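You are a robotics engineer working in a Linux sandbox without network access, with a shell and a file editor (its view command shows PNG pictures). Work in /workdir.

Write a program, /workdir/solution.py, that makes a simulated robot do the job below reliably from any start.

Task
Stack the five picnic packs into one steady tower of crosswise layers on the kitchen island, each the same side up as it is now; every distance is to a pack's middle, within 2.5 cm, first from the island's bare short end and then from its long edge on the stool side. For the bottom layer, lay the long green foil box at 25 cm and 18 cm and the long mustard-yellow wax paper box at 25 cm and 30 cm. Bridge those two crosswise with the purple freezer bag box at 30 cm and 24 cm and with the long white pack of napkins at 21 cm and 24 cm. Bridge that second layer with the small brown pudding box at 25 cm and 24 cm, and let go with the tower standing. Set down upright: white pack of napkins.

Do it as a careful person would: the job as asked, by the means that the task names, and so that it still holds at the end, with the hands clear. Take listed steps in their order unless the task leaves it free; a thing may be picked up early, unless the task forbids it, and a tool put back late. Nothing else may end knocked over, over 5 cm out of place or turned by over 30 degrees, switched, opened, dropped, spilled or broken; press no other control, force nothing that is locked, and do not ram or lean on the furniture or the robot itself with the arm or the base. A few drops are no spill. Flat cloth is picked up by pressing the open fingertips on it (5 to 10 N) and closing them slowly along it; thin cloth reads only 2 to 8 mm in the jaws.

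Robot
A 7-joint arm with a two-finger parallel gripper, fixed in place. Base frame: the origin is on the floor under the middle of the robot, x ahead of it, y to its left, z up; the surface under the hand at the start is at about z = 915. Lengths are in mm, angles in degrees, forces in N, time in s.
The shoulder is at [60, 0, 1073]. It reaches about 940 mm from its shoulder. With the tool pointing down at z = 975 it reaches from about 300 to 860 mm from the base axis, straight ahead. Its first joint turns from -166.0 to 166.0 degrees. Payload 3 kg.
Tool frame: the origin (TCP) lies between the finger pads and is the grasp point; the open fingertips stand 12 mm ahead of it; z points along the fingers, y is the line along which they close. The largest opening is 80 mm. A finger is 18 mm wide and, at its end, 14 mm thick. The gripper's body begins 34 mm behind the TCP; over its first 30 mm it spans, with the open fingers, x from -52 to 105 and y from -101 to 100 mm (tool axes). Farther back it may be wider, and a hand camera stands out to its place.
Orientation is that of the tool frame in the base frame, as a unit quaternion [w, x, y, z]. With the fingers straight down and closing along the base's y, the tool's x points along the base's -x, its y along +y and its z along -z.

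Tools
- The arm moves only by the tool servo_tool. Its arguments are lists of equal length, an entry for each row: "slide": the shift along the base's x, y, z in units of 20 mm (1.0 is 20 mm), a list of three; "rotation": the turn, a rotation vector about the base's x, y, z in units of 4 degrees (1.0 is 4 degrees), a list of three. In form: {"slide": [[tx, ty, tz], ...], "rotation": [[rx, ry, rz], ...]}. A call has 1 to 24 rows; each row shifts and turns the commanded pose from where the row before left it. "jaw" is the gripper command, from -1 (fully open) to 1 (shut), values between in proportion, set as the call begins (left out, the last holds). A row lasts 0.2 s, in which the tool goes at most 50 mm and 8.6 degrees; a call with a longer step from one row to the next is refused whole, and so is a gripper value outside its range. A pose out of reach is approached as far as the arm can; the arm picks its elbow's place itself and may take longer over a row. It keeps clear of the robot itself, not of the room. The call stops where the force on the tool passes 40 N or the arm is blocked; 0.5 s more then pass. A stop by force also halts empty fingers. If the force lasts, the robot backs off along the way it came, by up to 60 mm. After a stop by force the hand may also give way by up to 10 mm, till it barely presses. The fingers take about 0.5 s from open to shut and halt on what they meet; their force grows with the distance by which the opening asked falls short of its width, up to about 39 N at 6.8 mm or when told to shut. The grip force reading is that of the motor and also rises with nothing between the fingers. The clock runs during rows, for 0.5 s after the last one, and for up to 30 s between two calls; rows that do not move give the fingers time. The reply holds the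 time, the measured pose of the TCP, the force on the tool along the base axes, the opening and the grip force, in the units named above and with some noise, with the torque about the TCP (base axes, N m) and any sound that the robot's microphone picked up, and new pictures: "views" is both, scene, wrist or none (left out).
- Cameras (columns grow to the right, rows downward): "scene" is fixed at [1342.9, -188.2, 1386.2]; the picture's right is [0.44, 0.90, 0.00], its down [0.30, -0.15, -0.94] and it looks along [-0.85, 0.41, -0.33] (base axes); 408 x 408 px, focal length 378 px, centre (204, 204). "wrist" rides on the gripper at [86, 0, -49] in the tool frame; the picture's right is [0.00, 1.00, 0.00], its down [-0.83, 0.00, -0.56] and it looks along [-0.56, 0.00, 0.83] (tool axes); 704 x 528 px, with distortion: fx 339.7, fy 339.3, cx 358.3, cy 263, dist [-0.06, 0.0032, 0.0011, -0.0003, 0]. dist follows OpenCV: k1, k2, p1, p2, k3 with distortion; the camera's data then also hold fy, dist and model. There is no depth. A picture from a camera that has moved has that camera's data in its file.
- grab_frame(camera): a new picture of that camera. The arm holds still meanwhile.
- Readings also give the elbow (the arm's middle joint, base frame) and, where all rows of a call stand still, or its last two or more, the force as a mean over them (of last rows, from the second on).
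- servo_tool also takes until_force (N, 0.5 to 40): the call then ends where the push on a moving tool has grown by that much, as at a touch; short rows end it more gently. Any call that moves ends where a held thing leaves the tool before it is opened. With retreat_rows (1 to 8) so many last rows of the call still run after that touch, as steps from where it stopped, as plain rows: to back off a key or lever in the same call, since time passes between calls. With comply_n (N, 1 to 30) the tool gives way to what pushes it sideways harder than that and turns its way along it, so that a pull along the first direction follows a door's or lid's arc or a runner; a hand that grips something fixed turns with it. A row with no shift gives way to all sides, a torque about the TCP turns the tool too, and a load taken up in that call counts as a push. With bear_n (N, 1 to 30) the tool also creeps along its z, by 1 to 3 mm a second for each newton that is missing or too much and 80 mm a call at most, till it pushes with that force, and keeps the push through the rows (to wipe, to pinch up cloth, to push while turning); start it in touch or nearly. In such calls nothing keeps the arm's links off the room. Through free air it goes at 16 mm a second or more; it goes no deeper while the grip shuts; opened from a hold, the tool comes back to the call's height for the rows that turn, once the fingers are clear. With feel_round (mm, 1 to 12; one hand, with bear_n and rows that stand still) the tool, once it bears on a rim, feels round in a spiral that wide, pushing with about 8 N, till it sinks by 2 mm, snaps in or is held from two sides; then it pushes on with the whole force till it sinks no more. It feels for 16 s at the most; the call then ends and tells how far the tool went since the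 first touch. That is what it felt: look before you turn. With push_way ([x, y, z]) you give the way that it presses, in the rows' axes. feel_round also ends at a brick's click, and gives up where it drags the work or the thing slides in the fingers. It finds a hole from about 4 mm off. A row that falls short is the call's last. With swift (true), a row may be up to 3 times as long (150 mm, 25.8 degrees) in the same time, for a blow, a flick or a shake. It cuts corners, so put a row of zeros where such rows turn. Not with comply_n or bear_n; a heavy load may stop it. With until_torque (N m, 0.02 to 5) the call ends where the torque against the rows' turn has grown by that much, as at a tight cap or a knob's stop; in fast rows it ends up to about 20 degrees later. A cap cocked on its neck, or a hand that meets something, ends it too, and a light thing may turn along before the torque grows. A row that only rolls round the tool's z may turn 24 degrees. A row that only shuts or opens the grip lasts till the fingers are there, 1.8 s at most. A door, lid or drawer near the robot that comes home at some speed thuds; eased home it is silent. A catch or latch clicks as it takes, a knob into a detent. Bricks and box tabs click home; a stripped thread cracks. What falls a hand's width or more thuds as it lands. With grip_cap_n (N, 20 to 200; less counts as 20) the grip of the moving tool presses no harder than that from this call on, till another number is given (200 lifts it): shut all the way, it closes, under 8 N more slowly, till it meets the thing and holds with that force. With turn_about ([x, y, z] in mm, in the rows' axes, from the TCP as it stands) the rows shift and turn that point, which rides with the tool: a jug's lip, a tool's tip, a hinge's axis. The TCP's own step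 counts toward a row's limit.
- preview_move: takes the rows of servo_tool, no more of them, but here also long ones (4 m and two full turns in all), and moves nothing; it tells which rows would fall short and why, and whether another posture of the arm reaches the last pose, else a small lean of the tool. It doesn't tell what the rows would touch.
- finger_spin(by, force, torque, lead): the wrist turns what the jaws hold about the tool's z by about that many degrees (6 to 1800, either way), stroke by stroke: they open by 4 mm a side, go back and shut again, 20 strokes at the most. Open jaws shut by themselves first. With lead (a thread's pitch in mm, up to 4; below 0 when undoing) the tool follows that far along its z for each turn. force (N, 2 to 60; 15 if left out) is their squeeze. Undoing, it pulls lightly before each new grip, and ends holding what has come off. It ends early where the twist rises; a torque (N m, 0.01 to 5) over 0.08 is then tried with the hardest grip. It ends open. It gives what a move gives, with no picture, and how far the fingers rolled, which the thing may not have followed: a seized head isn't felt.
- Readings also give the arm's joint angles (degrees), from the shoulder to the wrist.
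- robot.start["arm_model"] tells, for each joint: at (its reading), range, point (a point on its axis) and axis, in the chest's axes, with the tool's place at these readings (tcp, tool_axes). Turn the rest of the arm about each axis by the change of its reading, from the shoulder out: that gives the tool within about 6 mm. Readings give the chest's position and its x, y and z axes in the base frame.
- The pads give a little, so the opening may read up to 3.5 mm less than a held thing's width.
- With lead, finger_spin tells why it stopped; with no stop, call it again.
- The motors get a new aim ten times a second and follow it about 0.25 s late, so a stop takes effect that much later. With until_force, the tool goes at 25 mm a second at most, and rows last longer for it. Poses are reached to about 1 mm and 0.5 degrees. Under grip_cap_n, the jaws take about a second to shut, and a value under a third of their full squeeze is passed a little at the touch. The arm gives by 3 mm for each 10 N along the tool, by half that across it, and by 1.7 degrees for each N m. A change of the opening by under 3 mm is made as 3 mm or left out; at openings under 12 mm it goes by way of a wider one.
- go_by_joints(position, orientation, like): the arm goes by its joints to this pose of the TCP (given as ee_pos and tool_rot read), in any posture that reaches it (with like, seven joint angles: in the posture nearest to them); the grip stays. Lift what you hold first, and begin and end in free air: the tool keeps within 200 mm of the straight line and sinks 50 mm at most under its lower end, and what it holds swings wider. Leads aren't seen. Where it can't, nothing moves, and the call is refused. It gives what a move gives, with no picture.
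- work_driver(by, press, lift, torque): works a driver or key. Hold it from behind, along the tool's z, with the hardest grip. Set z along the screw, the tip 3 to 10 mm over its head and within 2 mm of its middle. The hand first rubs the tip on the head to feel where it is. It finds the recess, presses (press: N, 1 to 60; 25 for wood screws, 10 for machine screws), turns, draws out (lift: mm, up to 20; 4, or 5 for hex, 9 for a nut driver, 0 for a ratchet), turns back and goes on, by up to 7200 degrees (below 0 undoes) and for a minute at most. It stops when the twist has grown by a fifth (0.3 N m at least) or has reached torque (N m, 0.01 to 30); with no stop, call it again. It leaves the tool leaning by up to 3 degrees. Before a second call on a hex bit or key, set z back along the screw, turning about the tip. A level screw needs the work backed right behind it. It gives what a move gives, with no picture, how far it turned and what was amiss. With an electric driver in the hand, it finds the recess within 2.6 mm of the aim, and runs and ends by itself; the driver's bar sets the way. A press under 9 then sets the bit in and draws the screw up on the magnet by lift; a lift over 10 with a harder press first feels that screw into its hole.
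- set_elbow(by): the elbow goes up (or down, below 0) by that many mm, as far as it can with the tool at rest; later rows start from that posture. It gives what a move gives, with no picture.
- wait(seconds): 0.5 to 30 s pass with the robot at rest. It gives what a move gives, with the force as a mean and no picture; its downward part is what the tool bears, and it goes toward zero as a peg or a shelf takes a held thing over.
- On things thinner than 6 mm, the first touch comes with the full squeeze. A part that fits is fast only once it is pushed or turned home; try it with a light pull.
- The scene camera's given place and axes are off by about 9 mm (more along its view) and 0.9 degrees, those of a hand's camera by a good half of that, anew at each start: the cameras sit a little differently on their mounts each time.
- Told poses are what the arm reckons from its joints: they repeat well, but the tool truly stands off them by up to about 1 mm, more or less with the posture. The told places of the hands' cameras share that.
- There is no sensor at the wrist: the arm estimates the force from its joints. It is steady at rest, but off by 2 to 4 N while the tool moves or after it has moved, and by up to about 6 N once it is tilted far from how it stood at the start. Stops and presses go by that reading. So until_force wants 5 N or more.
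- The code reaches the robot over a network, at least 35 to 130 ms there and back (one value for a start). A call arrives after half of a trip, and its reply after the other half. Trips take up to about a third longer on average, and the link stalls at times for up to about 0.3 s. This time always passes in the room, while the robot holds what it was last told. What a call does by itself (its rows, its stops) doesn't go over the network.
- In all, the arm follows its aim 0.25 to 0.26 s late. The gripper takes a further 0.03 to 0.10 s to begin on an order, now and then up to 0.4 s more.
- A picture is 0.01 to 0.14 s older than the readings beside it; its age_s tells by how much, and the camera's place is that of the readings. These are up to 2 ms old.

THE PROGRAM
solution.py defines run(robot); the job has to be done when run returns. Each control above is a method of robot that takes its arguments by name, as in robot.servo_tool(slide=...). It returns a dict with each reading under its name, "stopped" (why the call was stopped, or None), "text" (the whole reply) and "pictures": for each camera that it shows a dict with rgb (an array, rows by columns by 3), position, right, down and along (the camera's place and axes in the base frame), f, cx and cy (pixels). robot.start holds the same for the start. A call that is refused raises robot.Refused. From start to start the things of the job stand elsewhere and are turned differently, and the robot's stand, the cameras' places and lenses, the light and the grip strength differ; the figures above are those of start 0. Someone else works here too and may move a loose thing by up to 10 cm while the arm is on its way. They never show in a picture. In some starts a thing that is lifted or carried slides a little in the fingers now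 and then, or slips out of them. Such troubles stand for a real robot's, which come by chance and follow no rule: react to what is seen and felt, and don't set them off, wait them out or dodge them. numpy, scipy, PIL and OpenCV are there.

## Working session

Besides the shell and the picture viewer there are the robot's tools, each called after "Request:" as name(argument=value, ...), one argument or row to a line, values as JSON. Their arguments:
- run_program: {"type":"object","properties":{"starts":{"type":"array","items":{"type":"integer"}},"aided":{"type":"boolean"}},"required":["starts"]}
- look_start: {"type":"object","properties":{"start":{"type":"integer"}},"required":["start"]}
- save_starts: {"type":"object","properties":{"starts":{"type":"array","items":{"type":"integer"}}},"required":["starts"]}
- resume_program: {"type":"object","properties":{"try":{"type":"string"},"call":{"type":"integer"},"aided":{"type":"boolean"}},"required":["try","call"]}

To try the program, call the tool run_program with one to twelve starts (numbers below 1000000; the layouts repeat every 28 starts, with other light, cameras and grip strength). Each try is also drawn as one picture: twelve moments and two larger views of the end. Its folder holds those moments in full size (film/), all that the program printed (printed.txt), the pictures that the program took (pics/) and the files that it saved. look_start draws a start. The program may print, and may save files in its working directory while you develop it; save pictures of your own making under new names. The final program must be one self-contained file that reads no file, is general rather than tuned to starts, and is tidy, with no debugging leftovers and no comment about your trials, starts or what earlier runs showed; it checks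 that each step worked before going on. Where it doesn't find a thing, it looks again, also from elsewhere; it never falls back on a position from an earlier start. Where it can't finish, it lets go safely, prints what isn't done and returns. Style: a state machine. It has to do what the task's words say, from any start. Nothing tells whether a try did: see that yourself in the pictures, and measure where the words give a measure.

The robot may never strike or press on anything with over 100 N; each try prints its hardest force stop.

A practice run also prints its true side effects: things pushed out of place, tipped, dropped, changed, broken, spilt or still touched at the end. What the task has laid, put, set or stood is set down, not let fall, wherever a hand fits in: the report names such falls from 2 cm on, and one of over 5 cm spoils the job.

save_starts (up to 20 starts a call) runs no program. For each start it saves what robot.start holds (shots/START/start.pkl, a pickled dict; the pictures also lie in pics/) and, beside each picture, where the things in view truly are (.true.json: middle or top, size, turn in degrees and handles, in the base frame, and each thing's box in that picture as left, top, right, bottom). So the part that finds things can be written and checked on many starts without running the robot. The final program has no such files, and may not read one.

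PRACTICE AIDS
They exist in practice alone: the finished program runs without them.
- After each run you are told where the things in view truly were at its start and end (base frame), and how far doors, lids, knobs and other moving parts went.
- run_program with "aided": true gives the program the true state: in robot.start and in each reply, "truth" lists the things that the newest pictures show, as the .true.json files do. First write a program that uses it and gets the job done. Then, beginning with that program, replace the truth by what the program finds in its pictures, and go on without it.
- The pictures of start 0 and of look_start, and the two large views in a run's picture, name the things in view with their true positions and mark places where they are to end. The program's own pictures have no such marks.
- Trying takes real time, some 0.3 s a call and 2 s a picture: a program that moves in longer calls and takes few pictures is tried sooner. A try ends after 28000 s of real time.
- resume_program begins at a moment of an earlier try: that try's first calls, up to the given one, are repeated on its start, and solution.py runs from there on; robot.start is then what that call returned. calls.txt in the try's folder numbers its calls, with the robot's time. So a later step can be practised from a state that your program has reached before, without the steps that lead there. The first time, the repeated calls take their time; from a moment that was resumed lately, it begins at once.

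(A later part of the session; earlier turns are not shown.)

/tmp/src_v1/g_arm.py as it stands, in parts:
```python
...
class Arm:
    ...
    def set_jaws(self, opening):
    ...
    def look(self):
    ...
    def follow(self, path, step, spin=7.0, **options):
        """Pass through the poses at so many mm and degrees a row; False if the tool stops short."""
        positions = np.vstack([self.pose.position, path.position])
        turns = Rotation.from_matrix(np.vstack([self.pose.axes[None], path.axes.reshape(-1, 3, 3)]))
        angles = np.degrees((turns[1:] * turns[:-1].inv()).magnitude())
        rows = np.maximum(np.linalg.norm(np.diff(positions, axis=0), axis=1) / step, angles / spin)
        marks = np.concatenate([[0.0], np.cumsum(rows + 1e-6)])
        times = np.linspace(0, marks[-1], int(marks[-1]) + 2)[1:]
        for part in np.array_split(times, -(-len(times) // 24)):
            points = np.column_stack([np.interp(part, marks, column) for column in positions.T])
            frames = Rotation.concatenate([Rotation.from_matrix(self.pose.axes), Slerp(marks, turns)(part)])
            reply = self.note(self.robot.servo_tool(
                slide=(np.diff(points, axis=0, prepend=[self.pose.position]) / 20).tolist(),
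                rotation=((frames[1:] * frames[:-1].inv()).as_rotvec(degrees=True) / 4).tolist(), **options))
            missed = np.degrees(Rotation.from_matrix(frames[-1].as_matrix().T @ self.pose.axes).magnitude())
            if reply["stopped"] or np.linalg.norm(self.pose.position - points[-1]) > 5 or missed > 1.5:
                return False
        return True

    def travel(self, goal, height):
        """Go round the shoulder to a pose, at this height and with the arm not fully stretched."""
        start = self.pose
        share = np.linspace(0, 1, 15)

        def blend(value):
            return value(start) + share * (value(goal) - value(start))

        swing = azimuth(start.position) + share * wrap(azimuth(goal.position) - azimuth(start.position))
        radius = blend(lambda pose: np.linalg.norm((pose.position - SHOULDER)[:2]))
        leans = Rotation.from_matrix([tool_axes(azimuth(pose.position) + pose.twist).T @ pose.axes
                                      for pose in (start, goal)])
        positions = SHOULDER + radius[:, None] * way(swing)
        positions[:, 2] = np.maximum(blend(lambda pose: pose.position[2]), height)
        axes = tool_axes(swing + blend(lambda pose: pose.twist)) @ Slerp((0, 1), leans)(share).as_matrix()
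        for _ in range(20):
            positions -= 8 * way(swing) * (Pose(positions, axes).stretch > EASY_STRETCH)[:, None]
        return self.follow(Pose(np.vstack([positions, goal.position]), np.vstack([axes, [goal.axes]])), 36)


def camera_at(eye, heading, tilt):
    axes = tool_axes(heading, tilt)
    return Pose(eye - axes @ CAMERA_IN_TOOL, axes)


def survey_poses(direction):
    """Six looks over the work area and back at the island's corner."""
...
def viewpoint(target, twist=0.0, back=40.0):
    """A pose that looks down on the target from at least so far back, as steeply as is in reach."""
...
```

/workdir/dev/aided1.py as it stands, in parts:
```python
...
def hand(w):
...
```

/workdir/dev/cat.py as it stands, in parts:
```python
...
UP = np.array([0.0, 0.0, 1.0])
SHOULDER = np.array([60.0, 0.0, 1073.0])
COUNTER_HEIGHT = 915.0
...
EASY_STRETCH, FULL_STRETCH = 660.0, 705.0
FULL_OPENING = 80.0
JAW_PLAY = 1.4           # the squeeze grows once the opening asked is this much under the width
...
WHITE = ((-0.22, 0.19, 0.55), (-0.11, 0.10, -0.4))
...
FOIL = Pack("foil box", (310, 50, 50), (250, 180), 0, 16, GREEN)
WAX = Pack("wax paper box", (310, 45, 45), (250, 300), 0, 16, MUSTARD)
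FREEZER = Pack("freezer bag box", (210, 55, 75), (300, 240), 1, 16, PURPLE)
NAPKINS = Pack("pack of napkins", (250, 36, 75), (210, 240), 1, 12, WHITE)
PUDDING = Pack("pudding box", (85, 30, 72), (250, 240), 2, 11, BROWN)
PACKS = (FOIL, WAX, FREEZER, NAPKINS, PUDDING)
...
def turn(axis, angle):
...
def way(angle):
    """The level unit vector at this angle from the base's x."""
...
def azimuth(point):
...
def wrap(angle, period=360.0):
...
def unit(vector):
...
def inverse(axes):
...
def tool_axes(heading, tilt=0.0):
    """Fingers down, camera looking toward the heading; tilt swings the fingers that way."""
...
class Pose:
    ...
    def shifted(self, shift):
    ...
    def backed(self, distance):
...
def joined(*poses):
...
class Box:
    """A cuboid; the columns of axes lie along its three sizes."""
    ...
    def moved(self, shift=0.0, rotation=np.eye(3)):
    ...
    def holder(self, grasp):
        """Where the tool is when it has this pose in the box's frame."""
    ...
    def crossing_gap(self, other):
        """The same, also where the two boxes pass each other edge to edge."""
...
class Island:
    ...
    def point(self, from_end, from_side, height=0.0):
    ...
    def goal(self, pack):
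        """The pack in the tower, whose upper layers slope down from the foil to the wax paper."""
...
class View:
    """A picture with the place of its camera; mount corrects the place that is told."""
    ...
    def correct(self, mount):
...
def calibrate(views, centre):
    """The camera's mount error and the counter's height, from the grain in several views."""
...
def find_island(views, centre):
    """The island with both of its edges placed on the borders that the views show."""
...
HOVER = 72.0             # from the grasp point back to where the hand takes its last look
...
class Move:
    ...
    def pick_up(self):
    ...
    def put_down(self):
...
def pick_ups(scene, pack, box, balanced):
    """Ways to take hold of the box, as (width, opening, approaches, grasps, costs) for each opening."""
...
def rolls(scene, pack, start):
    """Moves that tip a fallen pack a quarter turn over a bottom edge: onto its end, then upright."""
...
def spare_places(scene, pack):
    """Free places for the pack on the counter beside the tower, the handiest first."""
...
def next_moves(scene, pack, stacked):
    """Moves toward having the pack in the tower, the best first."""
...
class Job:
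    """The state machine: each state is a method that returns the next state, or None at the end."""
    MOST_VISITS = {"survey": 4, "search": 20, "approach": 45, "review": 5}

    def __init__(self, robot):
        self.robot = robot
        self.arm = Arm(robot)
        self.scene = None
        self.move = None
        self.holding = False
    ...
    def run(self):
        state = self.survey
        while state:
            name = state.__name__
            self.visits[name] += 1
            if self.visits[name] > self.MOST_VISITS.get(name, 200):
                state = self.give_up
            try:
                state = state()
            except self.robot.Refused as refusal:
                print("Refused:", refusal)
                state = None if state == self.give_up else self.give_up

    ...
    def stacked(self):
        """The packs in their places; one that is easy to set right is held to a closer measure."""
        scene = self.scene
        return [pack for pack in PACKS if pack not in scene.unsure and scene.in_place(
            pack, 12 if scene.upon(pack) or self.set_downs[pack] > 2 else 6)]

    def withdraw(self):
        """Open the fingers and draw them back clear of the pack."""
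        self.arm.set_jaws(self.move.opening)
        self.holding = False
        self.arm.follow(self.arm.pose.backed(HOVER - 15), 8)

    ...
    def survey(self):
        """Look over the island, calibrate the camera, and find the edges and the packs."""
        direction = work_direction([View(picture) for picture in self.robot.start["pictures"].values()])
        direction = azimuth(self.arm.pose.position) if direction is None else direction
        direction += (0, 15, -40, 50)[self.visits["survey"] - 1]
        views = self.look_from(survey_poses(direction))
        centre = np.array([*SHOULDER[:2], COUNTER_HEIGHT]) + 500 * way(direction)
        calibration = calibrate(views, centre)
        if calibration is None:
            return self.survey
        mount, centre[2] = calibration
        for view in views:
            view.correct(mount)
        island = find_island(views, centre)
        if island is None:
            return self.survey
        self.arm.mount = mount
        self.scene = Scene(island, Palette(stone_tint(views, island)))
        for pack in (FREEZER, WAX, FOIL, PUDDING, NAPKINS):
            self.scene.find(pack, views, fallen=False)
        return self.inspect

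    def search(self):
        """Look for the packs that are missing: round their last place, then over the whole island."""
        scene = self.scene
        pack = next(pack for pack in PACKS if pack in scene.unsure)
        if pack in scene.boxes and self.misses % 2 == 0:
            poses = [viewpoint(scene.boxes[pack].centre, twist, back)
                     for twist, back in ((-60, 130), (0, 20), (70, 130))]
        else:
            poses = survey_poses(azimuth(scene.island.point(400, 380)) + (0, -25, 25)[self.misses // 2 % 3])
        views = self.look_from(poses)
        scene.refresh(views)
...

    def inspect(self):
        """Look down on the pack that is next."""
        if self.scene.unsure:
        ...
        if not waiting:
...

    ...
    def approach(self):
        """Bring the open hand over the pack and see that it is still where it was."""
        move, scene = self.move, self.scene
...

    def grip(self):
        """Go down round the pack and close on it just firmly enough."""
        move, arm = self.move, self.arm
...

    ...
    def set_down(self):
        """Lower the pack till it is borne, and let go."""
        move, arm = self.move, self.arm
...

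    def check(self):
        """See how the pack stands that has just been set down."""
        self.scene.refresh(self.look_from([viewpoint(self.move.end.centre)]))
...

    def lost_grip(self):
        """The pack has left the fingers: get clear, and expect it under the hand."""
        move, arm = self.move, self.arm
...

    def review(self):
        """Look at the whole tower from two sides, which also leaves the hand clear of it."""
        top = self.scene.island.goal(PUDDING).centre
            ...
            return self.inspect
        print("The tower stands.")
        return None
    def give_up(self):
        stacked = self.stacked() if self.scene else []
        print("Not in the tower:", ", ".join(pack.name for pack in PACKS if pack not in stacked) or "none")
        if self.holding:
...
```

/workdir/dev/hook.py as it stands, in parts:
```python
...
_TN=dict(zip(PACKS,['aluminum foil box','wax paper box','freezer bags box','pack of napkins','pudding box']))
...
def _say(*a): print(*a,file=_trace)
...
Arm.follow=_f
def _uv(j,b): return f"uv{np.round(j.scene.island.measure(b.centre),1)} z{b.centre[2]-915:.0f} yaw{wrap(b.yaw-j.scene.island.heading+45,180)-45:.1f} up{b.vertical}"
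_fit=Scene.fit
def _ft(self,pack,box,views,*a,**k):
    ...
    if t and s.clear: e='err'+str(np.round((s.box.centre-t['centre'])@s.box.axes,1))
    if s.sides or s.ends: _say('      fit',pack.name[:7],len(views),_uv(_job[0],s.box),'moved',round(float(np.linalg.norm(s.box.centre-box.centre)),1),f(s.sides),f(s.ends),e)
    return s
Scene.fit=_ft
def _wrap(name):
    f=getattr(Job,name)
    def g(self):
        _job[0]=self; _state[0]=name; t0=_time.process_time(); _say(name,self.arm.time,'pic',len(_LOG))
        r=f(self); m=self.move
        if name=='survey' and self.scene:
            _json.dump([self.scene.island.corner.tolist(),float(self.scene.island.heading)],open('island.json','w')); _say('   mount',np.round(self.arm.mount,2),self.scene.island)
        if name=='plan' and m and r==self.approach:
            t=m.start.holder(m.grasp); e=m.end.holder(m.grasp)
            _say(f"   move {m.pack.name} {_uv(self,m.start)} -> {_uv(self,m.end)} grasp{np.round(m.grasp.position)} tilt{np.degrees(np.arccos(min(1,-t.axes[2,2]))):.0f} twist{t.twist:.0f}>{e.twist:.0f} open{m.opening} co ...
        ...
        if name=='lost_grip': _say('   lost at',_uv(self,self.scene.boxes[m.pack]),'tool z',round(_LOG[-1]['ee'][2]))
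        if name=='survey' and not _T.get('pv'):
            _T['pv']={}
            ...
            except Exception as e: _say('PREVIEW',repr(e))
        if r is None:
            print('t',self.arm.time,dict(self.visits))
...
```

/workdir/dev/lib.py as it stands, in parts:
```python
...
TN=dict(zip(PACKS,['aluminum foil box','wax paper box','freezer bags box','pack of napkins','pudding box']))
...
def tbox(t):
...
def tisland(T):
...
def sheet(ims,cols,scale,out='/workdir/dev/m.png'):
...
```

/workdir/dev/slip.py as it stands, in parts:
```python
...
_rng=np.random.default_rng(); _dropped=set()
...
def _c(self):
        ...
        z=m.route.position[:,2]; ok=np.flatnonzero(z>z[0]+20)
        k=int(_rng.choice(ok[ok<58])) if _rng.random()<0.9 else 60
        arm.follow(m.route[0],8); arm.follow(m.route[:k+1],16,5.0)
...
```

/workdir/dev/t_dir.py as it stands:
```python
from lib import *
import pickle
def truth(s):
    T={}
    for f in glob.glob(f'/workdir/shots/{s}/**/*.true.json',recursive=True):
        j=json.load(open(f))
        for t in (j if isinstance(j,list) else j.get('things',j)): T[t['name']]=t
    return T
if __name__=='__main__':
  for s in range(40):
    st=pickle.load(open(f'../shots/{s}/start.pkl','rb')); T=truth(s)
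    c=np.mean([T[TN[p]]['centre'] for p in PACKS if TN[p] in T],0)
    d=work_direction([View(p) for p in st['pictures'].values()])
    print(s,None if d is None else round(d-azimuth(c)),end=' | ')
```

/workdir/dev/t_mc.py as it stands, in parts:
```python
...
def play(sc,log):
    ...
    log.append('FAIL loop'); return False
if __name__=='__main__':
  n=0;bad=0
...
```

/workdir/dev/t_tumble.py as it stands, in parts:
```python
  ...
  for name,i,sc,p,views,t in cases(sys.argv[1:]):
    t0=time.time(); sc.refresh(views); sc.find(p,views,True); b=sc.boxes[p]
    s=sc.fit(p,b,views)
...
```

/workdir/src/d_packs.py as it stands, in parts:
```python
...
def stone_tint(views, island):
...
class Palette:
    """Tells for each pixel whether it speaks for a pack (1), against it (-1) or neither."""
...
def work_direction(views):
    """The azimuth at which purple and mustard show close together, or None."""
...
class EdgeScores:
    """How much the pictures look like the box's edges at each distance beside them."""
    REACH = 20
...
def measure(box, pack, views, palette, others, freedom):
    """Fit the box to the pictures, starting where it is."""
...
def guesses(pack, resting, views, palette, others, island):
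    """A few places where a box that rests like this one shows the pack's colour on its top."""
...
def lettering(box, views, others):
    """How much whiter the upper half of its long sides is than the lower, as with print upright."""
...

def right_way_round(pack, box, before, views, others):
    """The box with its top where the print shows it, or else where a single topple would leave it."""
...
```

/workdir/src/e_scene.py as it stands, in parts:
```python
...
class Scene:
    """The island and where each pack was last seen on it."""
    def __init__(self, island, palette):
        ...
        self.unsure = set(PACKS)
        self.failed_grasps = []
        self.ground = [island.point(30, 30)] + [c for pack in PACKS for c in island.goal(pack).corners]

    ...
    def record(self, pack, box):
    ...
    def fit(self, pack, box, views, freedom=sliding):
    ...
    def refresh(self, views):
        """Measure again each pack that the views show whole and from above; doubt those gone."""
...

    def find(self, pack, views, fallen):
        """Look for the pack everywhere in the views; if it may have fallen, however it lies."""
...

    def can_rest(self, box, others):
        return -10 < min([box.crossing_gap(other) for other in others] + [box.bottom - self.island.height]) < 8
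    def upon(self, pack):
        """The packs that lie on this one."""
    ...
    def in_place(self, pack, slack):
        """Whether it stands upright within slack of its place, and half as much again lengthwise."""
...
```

```bash
cd /workdir && python - <<'E'
p='src/d_packs.py'; s=open(p).read()
old=s[s.index('def right_way_round'):]
new='''def right_way_round(pack, box, before, dropped, views, others):
    """The box with its top where the print shows it, or else where a single topple would leave it."""
    likely_top = before.axes[:, 2]
    toppled = box.vertical != before.vertical and pack.size[box.vertical] != pack.size[before.vertical]
    if toppled:
        away = box.axes[:, before.vertical]
        away = away * np.sign(away[:2] @ (box.centre - before.centre)[:2])
        likely_top = turn(unit(np.cross(UP, away)), 90) @ likely_top
    step = 90 if pack.size[1] == pack.size[2] else 180
    trust = 12 if (dropped or toppled) and pack.colour is not WHITE else 0
    return max((box.moved(0, turn(box.axes[:, 0], angle)) for angle in range(0, 360, step)),
               key=lambda option: option.axes[:, 2] @ likely_top + trust * lettering(option, views, others))
'''
s=s.replace(old,new); open(p,'w').write(s)

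p='src/e_scene.py'; s=open(p).read()
old=s[s.index('    def find('):s.index('    def can_rest')]
new='''    def find(self, pack, views):
        """Look for the pack everywhere in the views; one that was lost sight of may lie any way."""
        others, before = self.others(pack), self.boxes.get(pack)
        starts, sides, floors = [], [np.eye(3)], [self.island.height]
        if before:
            starts.append(before)
            sides += [turn((1, 0, 0), 90), turn((0, 1, 0), 90)][pack.size[1] == pack.size[2]:]
            floors += [self.island.goal(upper).centre[2] - upper.size[2] / 2 for upper in (FREEZER, PUDDING)]
        for axes, floor in itertools.product(sides, floors):
            resting = Box(pack.size, np.zeros(3), axes)
            resting = resting.moved((floor - resting.bottom) * UP)
            starts += guesses(pack, resting, views, self.palette, others, self.island)
        lying = [self.fit(pack, box, views) for box in starts]
        leaning = lying if before else []
        for count in (8, 4, 2):
            best = sorted(leaning, key=lambda sighting: -sighting.merit)[:count]
            leaning = [self.fit(pack, sighting.box, views, tumbling) for sighting in best]
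        ranked = [(sighting.merit - doubt, sighting.box) for group, doubt in ((lying, 0), (leaning, 0.25))
                  for sighting in group if sighting.clear and self.can_rest(sighting.box, others)]
        merit, box = max(ranked, key=lambda entry: entry[0], default=(0, None))
        if merit > 1.0:
            self.record(pack, right_way_round(pack, box, before, pack in self.dropped, views, others) if before else box)
            self.dropped.discard(pack)

'''
s=s.replace(old,new).replace("        self.failed_grasps = []\n","        self.dropped = set()\n        self.failed_grasps = []\n")
open(p,'w').write(s)

p='src/g_arm.py'; s=open(p).read()
old=s[s.index('    def travel('):s.index('def camera_at')]
new='''    def can_follow(self, path):
        """Whether the arm reaches each of these poses in turn."""
        path = joined(self.pose, path)
        turns = Rotation.from_matrix(path.axes[1:] @ inverse(path.axes[:-1]))
        reply = self.robot.preview_move(slide=(np.diff(path.position, axis=0) / 20).tolist(),
                                        rotation=(turns.as_rotvec(degrees=True) / 4).tolist())
        return "short by" not in reply["text"]

    def way_to(self, goal, height):
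        """Poses that lead round the shoulder at this height, with the arm not fully stretched."""
        start = self.pose
        share = np.linspace(0, 1, 15)

        def blend(value):
            return value(start) + share * (value(goal) - value(start))

        swing = azimuth(start.position) + share * wrap(azimuth(goal.position) - azimuth(start.position))
        radius = blend(lambda pose: np.linalg.norm((pose.position - SHOULDER)[:2]))
        leans = Rotation.from_matrix([tool_axes(azimuth(pose.position) + pose.twist).T @ pose.axes
                                      for pose in (start, goal)])
        positions = SHOULDER + radius[:, None] * way(swing)
        positions[:, 2] = np.maximum(blend(lambda pose: pose.position[2]), height)
        axes = tool_axes(swing + blend(lambda pose: pose.twist)) @ Slerp((0, 1), leans)(share).as_matrix()
        for _ in range(20):
            positions -= 8 * way(swing) * (Pose(positions, axes).stretch > EASY_STRETCH)[:, None]
        return joined(Pose(positions, axes), goal)


'''
s=s.replace(old,new)
s=s.replace('''        positions = np.vstack([self.pose.position, path.position])
        turns = Rotation.from_matrix(np.vstack([self.pose.axes[None], path.axes.reshape(-1, 3, 3)]))
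''','''        path = joined(self.pose, path)
        positions, turns = path.position, Rotation.from_matrix(path.axes)
''')
open(p,'w').write(s)
E
cat > src/h_job.py <<'E'


# ---------------------------------------------------------------- the job

class Job:
    """The state machine: each state is a method that returns the next state, or None at the end."""
    MOST_VISITS = {"survey": 4, "search": 25, "approach": 50, "review": 5}

    def __init__(self, robot):
        self.robot = robot
        self.arm = Arm(robot)
        self.scene = None
        self.move = None
        self.holding = False
        self.misses = 0
        self.set_downs = Counter()
        self.visits = Counter()
        self.stiffness = [5.7]

    def run(self):
        state = self.survey
        while state:
            name = state.__name__
            self.visits[name] += 1
            if self.visits[name] > self.MOST_VISITS.get(name, 200):
                state = self.give_up
            try:
                state = state()
            except self.robot.Refused as refusal:
                print("Refused:", refusal)
                state = None if state == self.give_up else self.give_up

    # Helpers

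    def way_to(self, pose):
        tops = [box.top for box in self.scene.boxes.values()] if self.scene else []
        return self.arm.way_to(pose, max(tops + [COUNTER_HEIGHT + 100]) + 80)

    def travel(self, pose):
        return self.arm.follow(self.way_to(pose), 36)

    def look_from(self, poses):
        self.arm.set_jaws(FULL_OPENING)
        views = []
        for pose in poses:
            self.travel(pose)
            views.append(self.arm.look())
        return views

    def stacked(self):
        """The packs in their places; one that is easy to set right is held to a closer measure."""
        scene = self.scene
        return [pack for pack in PACKS if pack not in scene.unsure and scene.in_place(
            pack, 12 if scene.upon(pack) or self.set_downs[pack] > 2 else 6)]

    def within_reach(self, move):
        return self.arm.can_follow(joined(self.way_to(move.pick_up.backed(HOVER))[::3], move.pick_up,
                                          move.route[::5], move.put_down, move.put_down.backed(HOVER - 15)))

    def beneath(self):
        """The held pack as it would stand on the counter straight under the hand."""
        held = self.move.held(self.arm.pose)
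        return held.moved((self.scene.island.height - held.bottom) * UP)

    def withdraw(self):
        """Open the fingers and draw them back clear of the pack."""
        self.arm.set_jaws(self.move.opening)
        self.holding = False
        self.arm.follow(self.arm.pose.backed(HOVER - 15), 8)

    # States

    def survey(self):
        """Look over the island, calibrate the camera, and find the edges and the packs."""
        direction = work_direction([View(picture) for picture in self.robot.start["pictures"].values()])
        direction = azimuth(self.arm.pose.position) if direction is None else direction
        direction += (0, 15, -40, 50)[self.visits["survey"] - 1]
        views = self.look_from(survey_poses(direction))
        centre = np.array([*SHOULDER[:2], COUNTER_HEIGHT]) + 500 * way(direction)
        calibration = calibrate(views, centre)
        if calibration is None:
            return self.survey
        mount, centre[2] = calibration
        for view in views:
            view.correct(mount)
        island = find_island(views, centre)
        if island is None:
            return self.survey
        self.arm.mount = mount
        self.scene = Scene(island, Palette(stone_tint(views, island)))
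        for pack in (FREEZER, WAX, FOIL, PUDDING, NAPKINS):
            self.scene.find(pack, views)
        return self.inspect

    def search(self):
        """Look for the packs that are missing: round their last place, then over the whole island."""
        scene = self.scene
        pack = next(pack for pack in PACKS if pack in scene.unsure)
        if pack in scene.boxes and self.misses % 2 == 0:
            poses = [viewpoint(scene.boxes[pack].centre, twist, back)
                     for twist, back in ((-60, 130), (0, 20), (70, 130))]
        else:
            poses = survey_poses(azimuth(scene.island.point(400, 380)) + (0, -25, 25)[self.misses // 2 % 3])
        views = self.look_from(poses)
        scene.refresh(views)
        for missing in [missing for missing in PACKS if missing in scene.unsure]:
            scene.find(missing, views)
        self.misses = self.misses + 1 if pack in scene.unsure else 0
        return self.give_up if self.misses > 5 else self.plan

    def inspect(self):
        """Look down on the pack that is next."""
        if self.scene.unsure:
            return self.search
        waiting = [pack for pack in PACKS if pack not in self.stacked()]
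        if not waiting:
            return self.review
        self.scene.refresh(self.look_from([viewpoint(self.scene.boxes[waiting[0]].centre)]))
        return self.plan

    def plan(self):
        """Choose the best move that the arm can make."""
        stacked = self.stacked()
        if self.scene.unsure or len(stacked) == len(PACKS):
            return self.inspect
        moves = next_moves(self.scene, next(pack for pack in PACKS if pack not in stacked), stacked)
        self.move = next(filter(self.within_reach, itertools.islice(moves, 40)), None)
        return self.approach if self.move else self.give_up

    def approach(self):
        """Bring the open hand over the pack and see that it is still where it was."""
        move, scene = self.move, self.scene
        self.arm.set_jaws(move.opening)
        if not self.travel(move.pick_up.backed(HOVER)):
            scene.failed_grasps.append(move.pick_up)
            return self.inspect
        sighting = scene.fit(move.pack, move.start, [self.arm.look()])
        if sighting.refuted or sighting.merit <= 0:
            scene.unsure.add(move.pack)
            return self.search
        across = move.start.axes @ move.grasp.axes[:, 1]
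        shift = sighting.box.centre - move.start.centre
        lengthwise = shift - (shift @ across) * across
        seen = sighting.box.moved(-lengthwise)
        if np.linalg.norm(lengthwise) > 10 or np.abs(seen.corners - move.start.corners).max() > 5:
            scene.record(move.pack, sighting.box)
            return self.plan
        move.start = seen
        return self.grip

    def grip(self):
        """Go down round the pack and close on it just firmly enough."""
        move, arm = self.move, self.arm
        tool = move.pick_up
        if arm.follow(tool.backed(HOVER - 25), 8) and arm.follow(tool, 3, until_force=10):
            stiffness = np.median(self.stiffness)
            for _ in range(2):
                pinch = move.pack.squeeze / stiffness
                arm.set_jaws(move.width - JAW_PLAY - pinch)
                if arm.opening > move.width + 2 or arm.squeeze < 2:
                    break
                stiffness = np.clip(arm.squeeze / pinch, 3, 9)
                if arm.squeeze > 0.7 * move.pack.squeeze:
                    self.stiffness += [stiffness] * 2
                    self.holding = True
                    return self.carry
                arm.set_jaws(move.width + 5)
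        self.withdraw()
        self.scene.failed_grasps.append(tool)
        self.scene.unsure.add(move.pack)
        return self.search

    def carry(self):
        move, arm = self.move, self.arm
        arrived = arm.follow(move.route[0], 8) and arm.follow(move.route, 16, 5.0)
        if arm.squeeze < 0.3 * move.pack.squeeze:
            return self.lost_grip
        return self.set_down if arrived else self.turn_back

    def turn_back(self):
        """The way is blocked: take the pack back to where it stood, or else lower it where it is."""
        move, arm = self.move, self.arm
        self.scene.failed_grasps.append(move.pick_up)
        reached = np.argmin(np.linalg.norm(move.route.position - arm.pose.position, axis=1))
        move.end = move.start if arm.follow(move.route[reached::-1], 10, 4.0) else self.beneath()
        return self.set_down

    def set_down(self):
        """Lower the pack till it is borne, and let go."""
        move, arm = self.move, self.arm
        tool = move.put_down
        touched = np.inf
        for _ in range(4):
            high = arm.pose.position[2] > tool.position[2] + 20
            free = not high or arm.follow(tool.shifted(14 * UP), 2.5, until_force=6)
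            free = free and arm.follow(tool.shifted(-8 * UP), 1.3, until_force=6)
            height = arm.pose.position[2]
            if arm.squeeze < 0.3 * move.pack.squeeze:
                return self.lost_grip
            if free or height < tool.position[2] + 4 or height > touched - 3:
                break
            touched = height
        self.withdraw()
        self.set_downs[move.pack] += 1
        self.scene.record(move.pack, move.end)
        return self.check

    def check(self):
        """See how the pack stands that has just been set down."""
        self.scene.refresh(self.look_from([viewpoint(self.move.end.centre)]))
        return self.inspect

    def lost_grip(self):
        """The pack has left the fingers: get clear, and expect it under the hand."""
        pack, scene = self.move.pack, self.scene
        print(f"The {pack.name} slipped out of the fingers.")
        scene.boxes[pack] = self.beneath()
        scene.unsure.add(pack)
        scene.dropped.add(pack)
        self.withdraw()
        return self.search

    def review(self):
        """Look at the whole tower from two sides, which also leaves the hand clear of it."""
        top = self.scene.island.goal(PUDDING).centre
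        self.scene.refresh(self.look_from([viewpoint(top - 40 * UP, twist, 90) for twist in (-30, 60)]))
        if len(self.stacked()) < len(PACKS):
            return self.inspect
        print("The tower stands.")
        return None

    def give_up(self):
        """Set down what is held, get clear and tell what is not done."""
        stacked = self.stacked() if self.scene else []
        print("Not in the tower:", ", ".join(pack.name for pack in PACKS if pack not in stacked) or "none")
        if self.holding:
            self.arm.follow(self.arm.pose.shifted(-200 * UP), 2, until_force=6)
            self.withdraw()
        self.travel(survey_poses(azimuth(self.arm.pose.position))[1])
        return None


def run(robot):
    Job(robot).run()
E
python - <<'E'
p='/workdir/dev/hook.py'; s=open(p).read()
a=s.index("        if name=='survey' and not _T.get('pv')"); b=s.index("        if r is None:")
s=s[:a]+s[b:]
s=s.replace("t=m.start.holder(m.grasp); e=m.end.holder(m.grasp)","t=m.pick_up; e=m.put_down")
s=s.replace("def _uv(j,b)","""_cf=Arm.can_follow
def _c2(self,path):
    pm=self.robot.preview_move; box=[]
    class R:
        def preview_move(_,**k): r=pm(**k); box.append(r['text']); return r
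    rb=self.robot; self.robot=R()
    try: ok=_cf(self,path)
    finally: self.robot=rb
    if not ok or not _T.get('pv'): _say('   preview',ok,box[0][:200]); _T['pv']={'x':1}
    return ok
Arm.can_follow=_c2
def _uv(j,b)""")
s=s.replace("up{b.vertical}\"","up{b.vertical}{'+' if b.axes[2,b.vertical]>0 else '-'}{np.degrees(np.arccos(min(1,abs(b.axes[2,b.vertical])))):.0f}\"")
s=s.replace("    if s.sides or s.ends: _say(","    if (s.sides or s.ends) and not _quiet: _say(")
s=s.replace("Scene.fit=_ft\n","""Scene.fit=_ft
_quiet=[]; _find=Scene.find
def _fd(self,pack,views):
    _quiet.append(1); t0=_time.process_time(); _find(self,pack,views); _quiet.pop(); t=_T.get(_TN[pack])
    if pack in self.unsure: _say('      NOT FOUND',pack.name,t)
    else: b=self.boxes[pack]; _say('      found',pack.name[:7],_uv(_job[0],b),t and ('err'+str(np.round((b.centre-t['centre'])@b.axes,1))+' true tilt '+str(t.get('tilt'))),f'cpu{_time.process_time()-t0:.0f}')
Scene.find=_fd
""")
open(p,'w').write(s)
p='/workdir/dev/slip.py'; s=open(p).read()
s=s.replace("k=int(_rng.choice(ok[ok<58])) if _rng.random()<0.9 else 60","ok=ok[ok<58]; k=int(_rng.choice(ok)) if len(ok) and _rng.random()<0.9 else 60")
open(p,'w').write(s)
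p='/workdir/dev/t_tumble.py'; s=open(p).read()
s=s.replace("sc.find(p,views,True)","sc.dropped.add(p); sc.find(p,views)"); open(p,'w').write(s)
E
cat > dev/t_right.py <<'E'
from lib import *
from t_dir import truth
from t_mc import play
n=bad=0
for seed in range(int(sys.argv[1]),int(sys.argv[2])):
    rng=np.random.default_rng(seed); s=seed%28
    T=truth(s); I=tisland(T); sc=Scene(I,None)
    for p in PACKS: sc.record(p,tbox(T[TN[p]]))
    k=rng.choice(5,p=[.03,.03,.24,.35,.35]); p=PACKS[k]
    for q in PACKS[:k]: sc.record(q,I.goal(q))
    b0=sc.boxes[p]; g=I.goal(p)
    ax=[turn((1,0,0),90),turn((1,0,0),-90),turn((0,1,0),90),turn((1,0,0),180)][rng.choice(4,p=[.42,.42,.1,.06] if p is PUDDING else [.48,.48,0,.04])]
    for _ in range(2000):
        f=rng.uniform(); c=b0.centre*(1-f)+g.centre*f+rng.normal(size=3)*50
        b=Box(p.size,c,turn(UP,rng.uniform(0,360))@ax); b=b.moved((915-b.bottom)*UP)
        uv=I.measure(b.corners)
        if min(b.crossing_gap(o) for o in sc.others(p))>0 and uv.min()>20 and uv[:,1].max()<650: break
    gap=min(b.crossing_gap(o) for o in sc.others(p))
    sc.record(p,b); log=[]; ok=play(sc,log); n+=1; bad+=not ok
    print(seed,s,p.name[:5],'v',b.vertical,I.measure(b.centre).round(),'yaw',round(wrap(b.yaw-I.heading,180)),'gap',round(gap),' | '.join(log),flush=True)
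print(n,bad)
E
cd dev && (timeout 560 python t_right.py 0 22 > /tmp/p1.txt & timeout 560 python t_right.py 22 44 > /tmp/p2.txt; wait; cat /tmp/p1.txt /tmp/p2.txt | cut -c1-260)
```

```text
0 0 pack  v 1 [269. 383.] yaw 0 gap 7 fre*[480 240] o0 t2 0s | pud*[360 570] o0 t0 0s | fre*[540 240] o0 t0 1s | FAIL freezer bag box 0s
1 1 pack  v 1 [140. 452.] yaw 61 gap 2 pac*[450 390] o-8 t0 1s | pac*[381 515] o-0 t30 0s | pac*[480 120] o101 t0 2s | pac*[480 282] o101 t60 0s | pac o0 t0 0s | pud o0 t0 0s
2 2 freez v 1 [514. 468.] yaw 62 gap 97 fre*[480 420] o0 t0 0s | fre*[417 537] o88 t60 0s | fre*[240 480] o81 t0 1s | fre*[ 98 480] o81 t52 0s | fre o0 t0 0s | pac o0 t0 0s | pud o0 t0 0s
3 3 freez v 1 [538. 319.] yaw -39 gap 28 fre*[480 300] o0 t5 0s | fre*[480 168] o0 t30 0s | fre*[480 120] o-81 t0 0s | fre*[480 262] o-81 t60 0s | fre o0 t0 0s | pac o0 t0 0s | pud o0 t0 0s
4 4 puddi v 1 [262. 445.] yaw -56 gap 45 pud*[240 480] o24 t5 1s | pud*[183 480] o16 t45 0s | pud*[150 450] o18 t0 0s | pud*[150 528] o40 t30 0s | pud o0 t0 0s
5 5 puddi v 1 [474. 422.] yaw 39 gap 85 pud*[420 450] o-0 t0 0s | pud*[376 487] o16 t45 0s | pud*[270 480] o18 t0 2s | pud*[348 480] o40 t60 0s | pud o0 t0 0s
6 6 pack  v 1 [211. 480.] yaw 49 gap 15 pac*[210 540] o0 t0 1s | pac*[ 67 540] o0 t30 0s | pac*[480 120] o-101 t0 1s | pac*[480 282] o-101 t60 0s | pac o0 t0 0s | pud o0 t0 0s
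7 7 pack  v 1 [178. 500.] yaw 88 gap 51 pac*[183 357] o-96 t30 0s | pac*[ 90 510] o-101 t0 0s | pac*[252 516] o-101 t60 0s | pac o0 t0 0s | pud o0 t0 0s
8 8 pack  v 2 [187. 464.] yaw -83 gap 15 pac*[150 480] o0 t0 1s | pac*[312 480] o96 t60 0s | pac*[150 480] o101 t0 1s | pac*[312 480] o126 t60 0s | pac o0 t0 1s | pud o0 t0 0s
9 9 puddi v 1 [480. 500.] yaw 69 gap 125 pud*[420 480] o0 t0 0s | pud*[441 426] o-24 t45 0s | pud*[270 480] o-18 t0 2s | pud*[192 480] o-18 t45 0s | pud o0 t0 0s
10 10 puddi v 1 [325. 448.] yaw 12 gap 66 FAIL pudding box 0s
11 11 freez v 1 [451. 527.] yaw 24 gap 6 fre*[480 390] o-8 t0 1s | fre*[480 258] o-16 t30 0s | fre*[480 180] o81 t0 1s | fre*[480 322] o81 t60 0s | fre o0 t0 0s | pac o0 t0 0s | pud o0 t0 0s
12 12 freez v 1 [525. 508.] yaw -29 gap 9 fre*[480 330] o8 t5 1s | fre*[480 198] o8 t30 0s | fre*[480 150] o-81 t0 0s | fre*[480 292] o-81 t60 0s | fre o0 t0 0s | pac o0 t0 0s | pud o0 t0 0s
13 13 puddi v 0 [425. 372.] yaw 23 gap 38 pud*[330 450] o-18 t0 1s | pud*[402 419] o-34 t60 0s | pud o-8 t0 0s
14 14 puddi v 1 [386. 400.] yaw 37 gap 23 FAIL pudding box 0s
15 15 puddi v 1 [299. 375.] yaw 89 gap 9 fre*[480 210] o0 t2 0s | pud*[300 420] o-24 t10 0s | fre o0 t0 0s | pud*[270 480] o-24 t0 2s | pud*[213 480] o24 t38 0s | pud*[210 480] o18 t0 1s | pud*[288 480] o18 t45 0s | pud o0 t0 0s
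16 16 pack  v 1 [293. 492.] yaw 90 gap 24 pac*[210 480] o72 t0 0s | pac*[ 67 480] o0 t30 0s | pac*[480  90] o-101 t0 1s | pac*[480 252] o-101 t60 0s | pac o0 t0 0s | pud o0 t0 0s
17 17 puddi v 1 [213. 367.] yaw -5 gap 5 pac*[ 90 480] o0 t2 0s | pac*[150 540] o0 t0 1s | FAIL pack of napkins 0s
18 18 pack  v 1 [249. 504.] yaw 32 gap 63 pac*[210 480] o0 t0 0s | pac*[ 89 556] o-16 t30 0s | FAIL pack of napkins 2s
19 19 pack  v 1 [226. 408.] yaw -13 gap 4 pac*[480 330] o-24 t15 2s | pac*[480 187] o-32 t30 0s | FAIL pack of napkins 1s
20 20 freez v 1 [398. 381.] yaw 30 gap 8 fre*[540 330] o-16 t0 1s | fre*[540 198] o8 t30 0s | fre*[120 390] o-81 t0 1s | fre*[262 390] o-81 t52 0s | fre o0 t0 0s | pac o0 t0 0s | pud o0 t0 0s
21 21 puddi v 1 [421. 383.] yaw 17 gap 26 pud*[300 480] o-24 t0 1s | pud*[245 497] o-24 t38 0s | pud*[240 480] o-18 t0 1s | pud*[162 480] o-18 t45 0s | pud o0 t0 0s
22 6
22 22 pack  v 1 [298. 490.] yaw -36 gap 9 pac*[210 480] o-16 t0 1s | pac*[ 67 480] o0 t30 0s | FAIL pack of napkins 2s
23 23 puddi v 1 [398. 438.] yaw 81 gap 49 pud*[450 420] o-8 t0 1s | pud*[459 363] o-16 t52 0s | pud*[480 360] o-18 t0 1s | pud*[480 282] o-34 t30 0s | pud o0 t0 0s
24 24 pack  v 1 [192. 511.] yaw -4 gap 13 pac*[ 50 501] o16 t30 0s | pac*[ 90 510] o-101 t0 0s | pac*[252 510] o-101 t60 0s | pac o16 t0 0s | pud o0 t0 0s
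25 25 freez v 1 [491. 294.] yaw -75 gap 23 fre*[510 240] o0 t0 0s | fre*[476 112] o88 t30 0s | FAIL freezer bag box 2s
26 26 pack  v 1 [310. 565.] yaw 3 gap 42 pac*[270 570] o32 t0 1s | pac*[127 578] o16 t30 0s | FAIL pack of napkins 2s
27 27 puddi v 1 [322. 389.] yaw -41 gap 11 fre*[480 240] o0 t2 0s | pud*[300 450] o8 t0 0s | fre o0 t0 0s | pud*[270 480] o24 t5 1s | pud*[213 480] o24 t38 0s | pud*[210 480] o18 t0 1s | pud*[132 480] o18 t45 0s | pud o0 t0 0s
28 0 puddi v 0 [410. 423.] yaw 79 gap 62 pud*[450 360] o-18 t0 1s | pud*[435 437] o-18 t38 0s | pud o0 t0 0s
29 1 wax p v 1 [450. 325.] yaw -3 gap 22 fre*[420 480] o0 t0 1s | pud*[210 480] o-24 t0 1s | FAIL wax paper box 0s
30 2 freez v 1 [446. 451.] yaw 73 gap 40 fre*[486 325] o-88 t30 0s | fre*[480 330] o-81 t0 0s | fre*[480 188] o-81 t52 0s | fre o0 t0 0s | pac o0 t0 0s | pud o0 t0 0s
31 3 puddi v 1 [363. 499.] yaw -51 gap 101 pud*[270 480] o0 t0 2s | pud*[213 480] o24 t38 0s | pud*[210 480] o18 t0 1s | pud*[132 480] o18 t45 0s | pud o0 t0 0s
32 4 freez v 1 [429. 457.] yaw -57 gap 19 fre*[480 450] o-0 t0 0s | fre*[480 318] o-24 t30 0s | fre*[480 330] o81 t0 0s | fre*[480 188] o81 t30 0s | fre o0 t0 0s | pac o0 t0 0s | pud o0 t0 0s
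33 5 pack  v 1 [116. 474.] yaw 64 gap 23 pac*[120 510] o0 t0 0s | pac*[120 367] o112 t38 0s | pac*[480 150] o101 t0 1s | pac*[480 312] o101 t60 0s | pac o0 t0 0s | pud o0 t0 0s
34 6 foil  v 1 [246. 180.] yaw -26 gap 36 wax*[540 270] o40 t0 3s | FAIL foil box 0s
35 7 pack  v 1 [281. 553.] yaw 4 gap 52 pac*[138 564] o80 t30 0s | pac*[ 90 510] o101 t0 1s | pac*[252 510] o101 t60 0s | pac o0 t0 0s | pud o0 t0 0s
36 8 freez v 1 [501. 490.] yaw 38 gap 48 fre*[510 420] o0 t0 0s | fre*[510 288] o8 t30 0s | fre*[480 240] o81 t0 0s | fre*[480 382] o81 t60 0s | fre o0 t0 0s | pac o0 t0 0s | pud o0 t0 0s
37 9 puddi v 1 [412. 417.] yaw -52 gap 39 pud*[300 480] o8 t0 2s | pud*[243 480] o24 t38 0s | pud*[150 450] o18 t0 0s | pud*[150 528] o40 t30 0s | pud o0 t0 0s
38 10 pack  v 1 [262. 415.] yaw 8 gap 11 pac*[150 450] o-16 t10 1s | pac*[291 429] o-80 t30 0s | pac*[480 180] o-101 t0 2s | pac*[480 342] o-101 t60 0s | pac o0 t0 0s | pud o0 t0 0s
39 11 pack  v 1 [135. 490.] yaw 53 gap 46 pac*[221 376] o80 t30 0s | pac*[480 150] o101 t0 1s | pac*[480 312] o101 t60 0s | pac o0 t0 0s | pud o0 t0 0s
40 12 puddi v 1 [326. 378.] yaw 9 gap 13 fre*[480 240] o0 t2 0s | fre*[510 210] o0 t0 1s | FAIL freezer bag box 0s
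41 13 puddi v 1 [311. 403.] yaw -86 gap 17 pud*[150 510] o-0 t10 2s | pud*[154 567] o-8 t30 0s | pud*[232 562] o18 t45 0s | pud o0 t0 0s
42 14 puddi v 1 [394. 431.] yaw 83 gap 41 pud*[450 420] o-8 t0 0s | pud*[457 363] o-24 t52 0s | pud*[450 390] o-18 t0 1s | pud*[450 312] o-18 t60 0s | pud o0 t0 0s
43 15 puddi v 1 [312. 563.] yaw -89 gap 159 pud*[270 540] o0 t0 2s | pud*[213 540] o24 t38 0s | pud*[210 540] o18 t0 1s | pud*[132 540] o18 t45 0s | pud o0 t0 0s
22 6
```

```bash
cd /workdir/dev && cat > t_r2.py <<'E'
from lib import *
from t_dir import truth
from t_mc import play
def case(seed):
    rng=np.random.default_rng(seed); s=seed%28
    T=truth(s); I=tisland(T); sc=Scene(I,None)
    for p in PACKS: sc.record(p,tbox(T[TN[p]]))
    k=rng.choice(5,p=[.03,.03,.24,.35,.35]); p=PACKS[k]
    for q in PACKS[:k]: sc.record(q,I.goal(q))
    b0=sc.boxes[p]; g=I.goal(p)
    ax=[turn((1,0,0),90),turn((1,0,0),-90),turn((0,1,0),90),turn((1,0,0),180)][rng.choice(4,p=[.42,.42,.1,.06] if p is PUDDING else [.48,.48,0,.04])]
    for _ in range(2000):
        f=rng.uniform(); c=b0.centre*(1-f)+g.centre*f+rng.normal(size=3)*50
        b=Box(p.size,c,turn(UP,rng.uniform(0,360))@ax); b=b.moved((915-b.bottom)*UP)
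        uv=I.measure(b.corners)
        if min(b.crossing_gap(o) for o in sc.others(p))>0 and uv.min()>20 and uv[:,1].max()<650: break
    sc.record(p,b); return sc,p
def plot(sc,text=''):
    I=sc.island; im=np.full((420,520,3),255,np.uint8); f=lambda P:(I.measure(P)*0.5+[60,40]).astype(np.int32)
    cv2.polylines(im,[cv2.convexHull(f(np.array(sc.ground)))],True,(200,200,200)); cv2.rectangle(im,(60,40),(600,600),(0,0,0))
    cv2.circle(im,tuple(f(SHOULDER).tolist()),int(780*.5),(200,200,255)); cv2.circle(im,tuple(f(SHOULDER).tolist()),int(300*.5),(200,200,255))
    for p,c in zip(PACKS,((0,150,0),(0,180,200),(200,0,150),(120,120,120),(0,60,150))): cv2.polylines(im,[cv2.convexHull(f(sc.boxes[p].corners))],True,c,2)
    cv2.putText(im,text,(5,20),0,0.6,(0,0,0),1); return im
if __name__=='__main__':
  ims=[]
  for seed in map(int,sys.argv[1:]):
    sc,p=case(seed); log=[]; play(sc,log); print(seed,log)
    pl=spare_places(sc,p); ok=[q for q in pl if rolls(sc,p,q)]
    print('   places',len(pl),'rollable',len(ok),[sc.island.measure(q.centre).round().tolist() for q in ok[:5]],'holds',[len(pick_ups(sc,p,sc.boxes[p],b)) for b in (1,0)], 'shoulder',sc.island.measure(SHOULDER))
    ims.append(plot(sc,str(seed)))
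  sheet(ims,3,1)
E
python t_r2.py 18 19 22 25 26 29 34 10 14
```

```text
18 ['pac*[210 480] o0 t0 0s', 'pac*[ 89 556] o-16 t30 0s', 'FAIL pack of napkins 2s']
   places 568 rollable 0 [] holds [4, 4] shoulder [-197.1    72.61]
19 ['pac*[480 330] o-24 t15 2s', 'pac*[480 187] o-32 t30 0s', 'FAIL pack of napkins 1s']
   places 349 rollable 0 [] holds [4, 4] shoulder [-147.6   122.11]
22 ['pac*[210 480] o-16 t0 1s', 'pac*[ 67 480] o0 t30 0s', 'FAIL pack of napkins 2s']
   places 513 rollable 0 [] holds [4, 4] shoulder [-147.6    72.61]
25 ['fre*[510 240] o0 t0 0s', 'fre*[476 112] o88 t30 0s', 'FAIL freezer bag box 2s']
   places 326 rollable 0 [] holds [4, 4] shoulder [-197.81  122.82]
26 ['pac*[270 570] o32 t0 1s', 'pac*[127 578] o16 t30 0s', 'FAIL pack of napkins 2s']
   places 548 rollable 0 [] holds [4, 4] shoulder [-197.81  122.82]
29 ['fre*[420 480] o0 t0 1s', 'pud*[210 480] o-24 t0 1s', 'FAIL wax paper box 0s']
   places 8 rollable 0 [] holds [3, 3] shoulder [-197.81  172.32]
34 ['wax*[540 270] o40 t0 2s', 'FAIL foil box 0s']
   places 0 rollable 0 [] holds [3, 3] shoulder [-190.  140.]
10 ['FAIL pudding box 0s']
   places 642 rollable 164 [[300.0, 480.0], [270.0, 480.0], [300.0, 480.0], [330.0, 480.0], [270.0, 480.0]] holds [0, 0] shoulder [-140.  140.]
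14 ['FAIL pudding box 0s']
   places 605 rollable 179 [[420.0, 450.0], [450.0, 390.0], [330.0, 480.0], [450.0, 420.0], [390.0, 480.0]] holds [0, 0] shoulder [-97.4  122.82]
```

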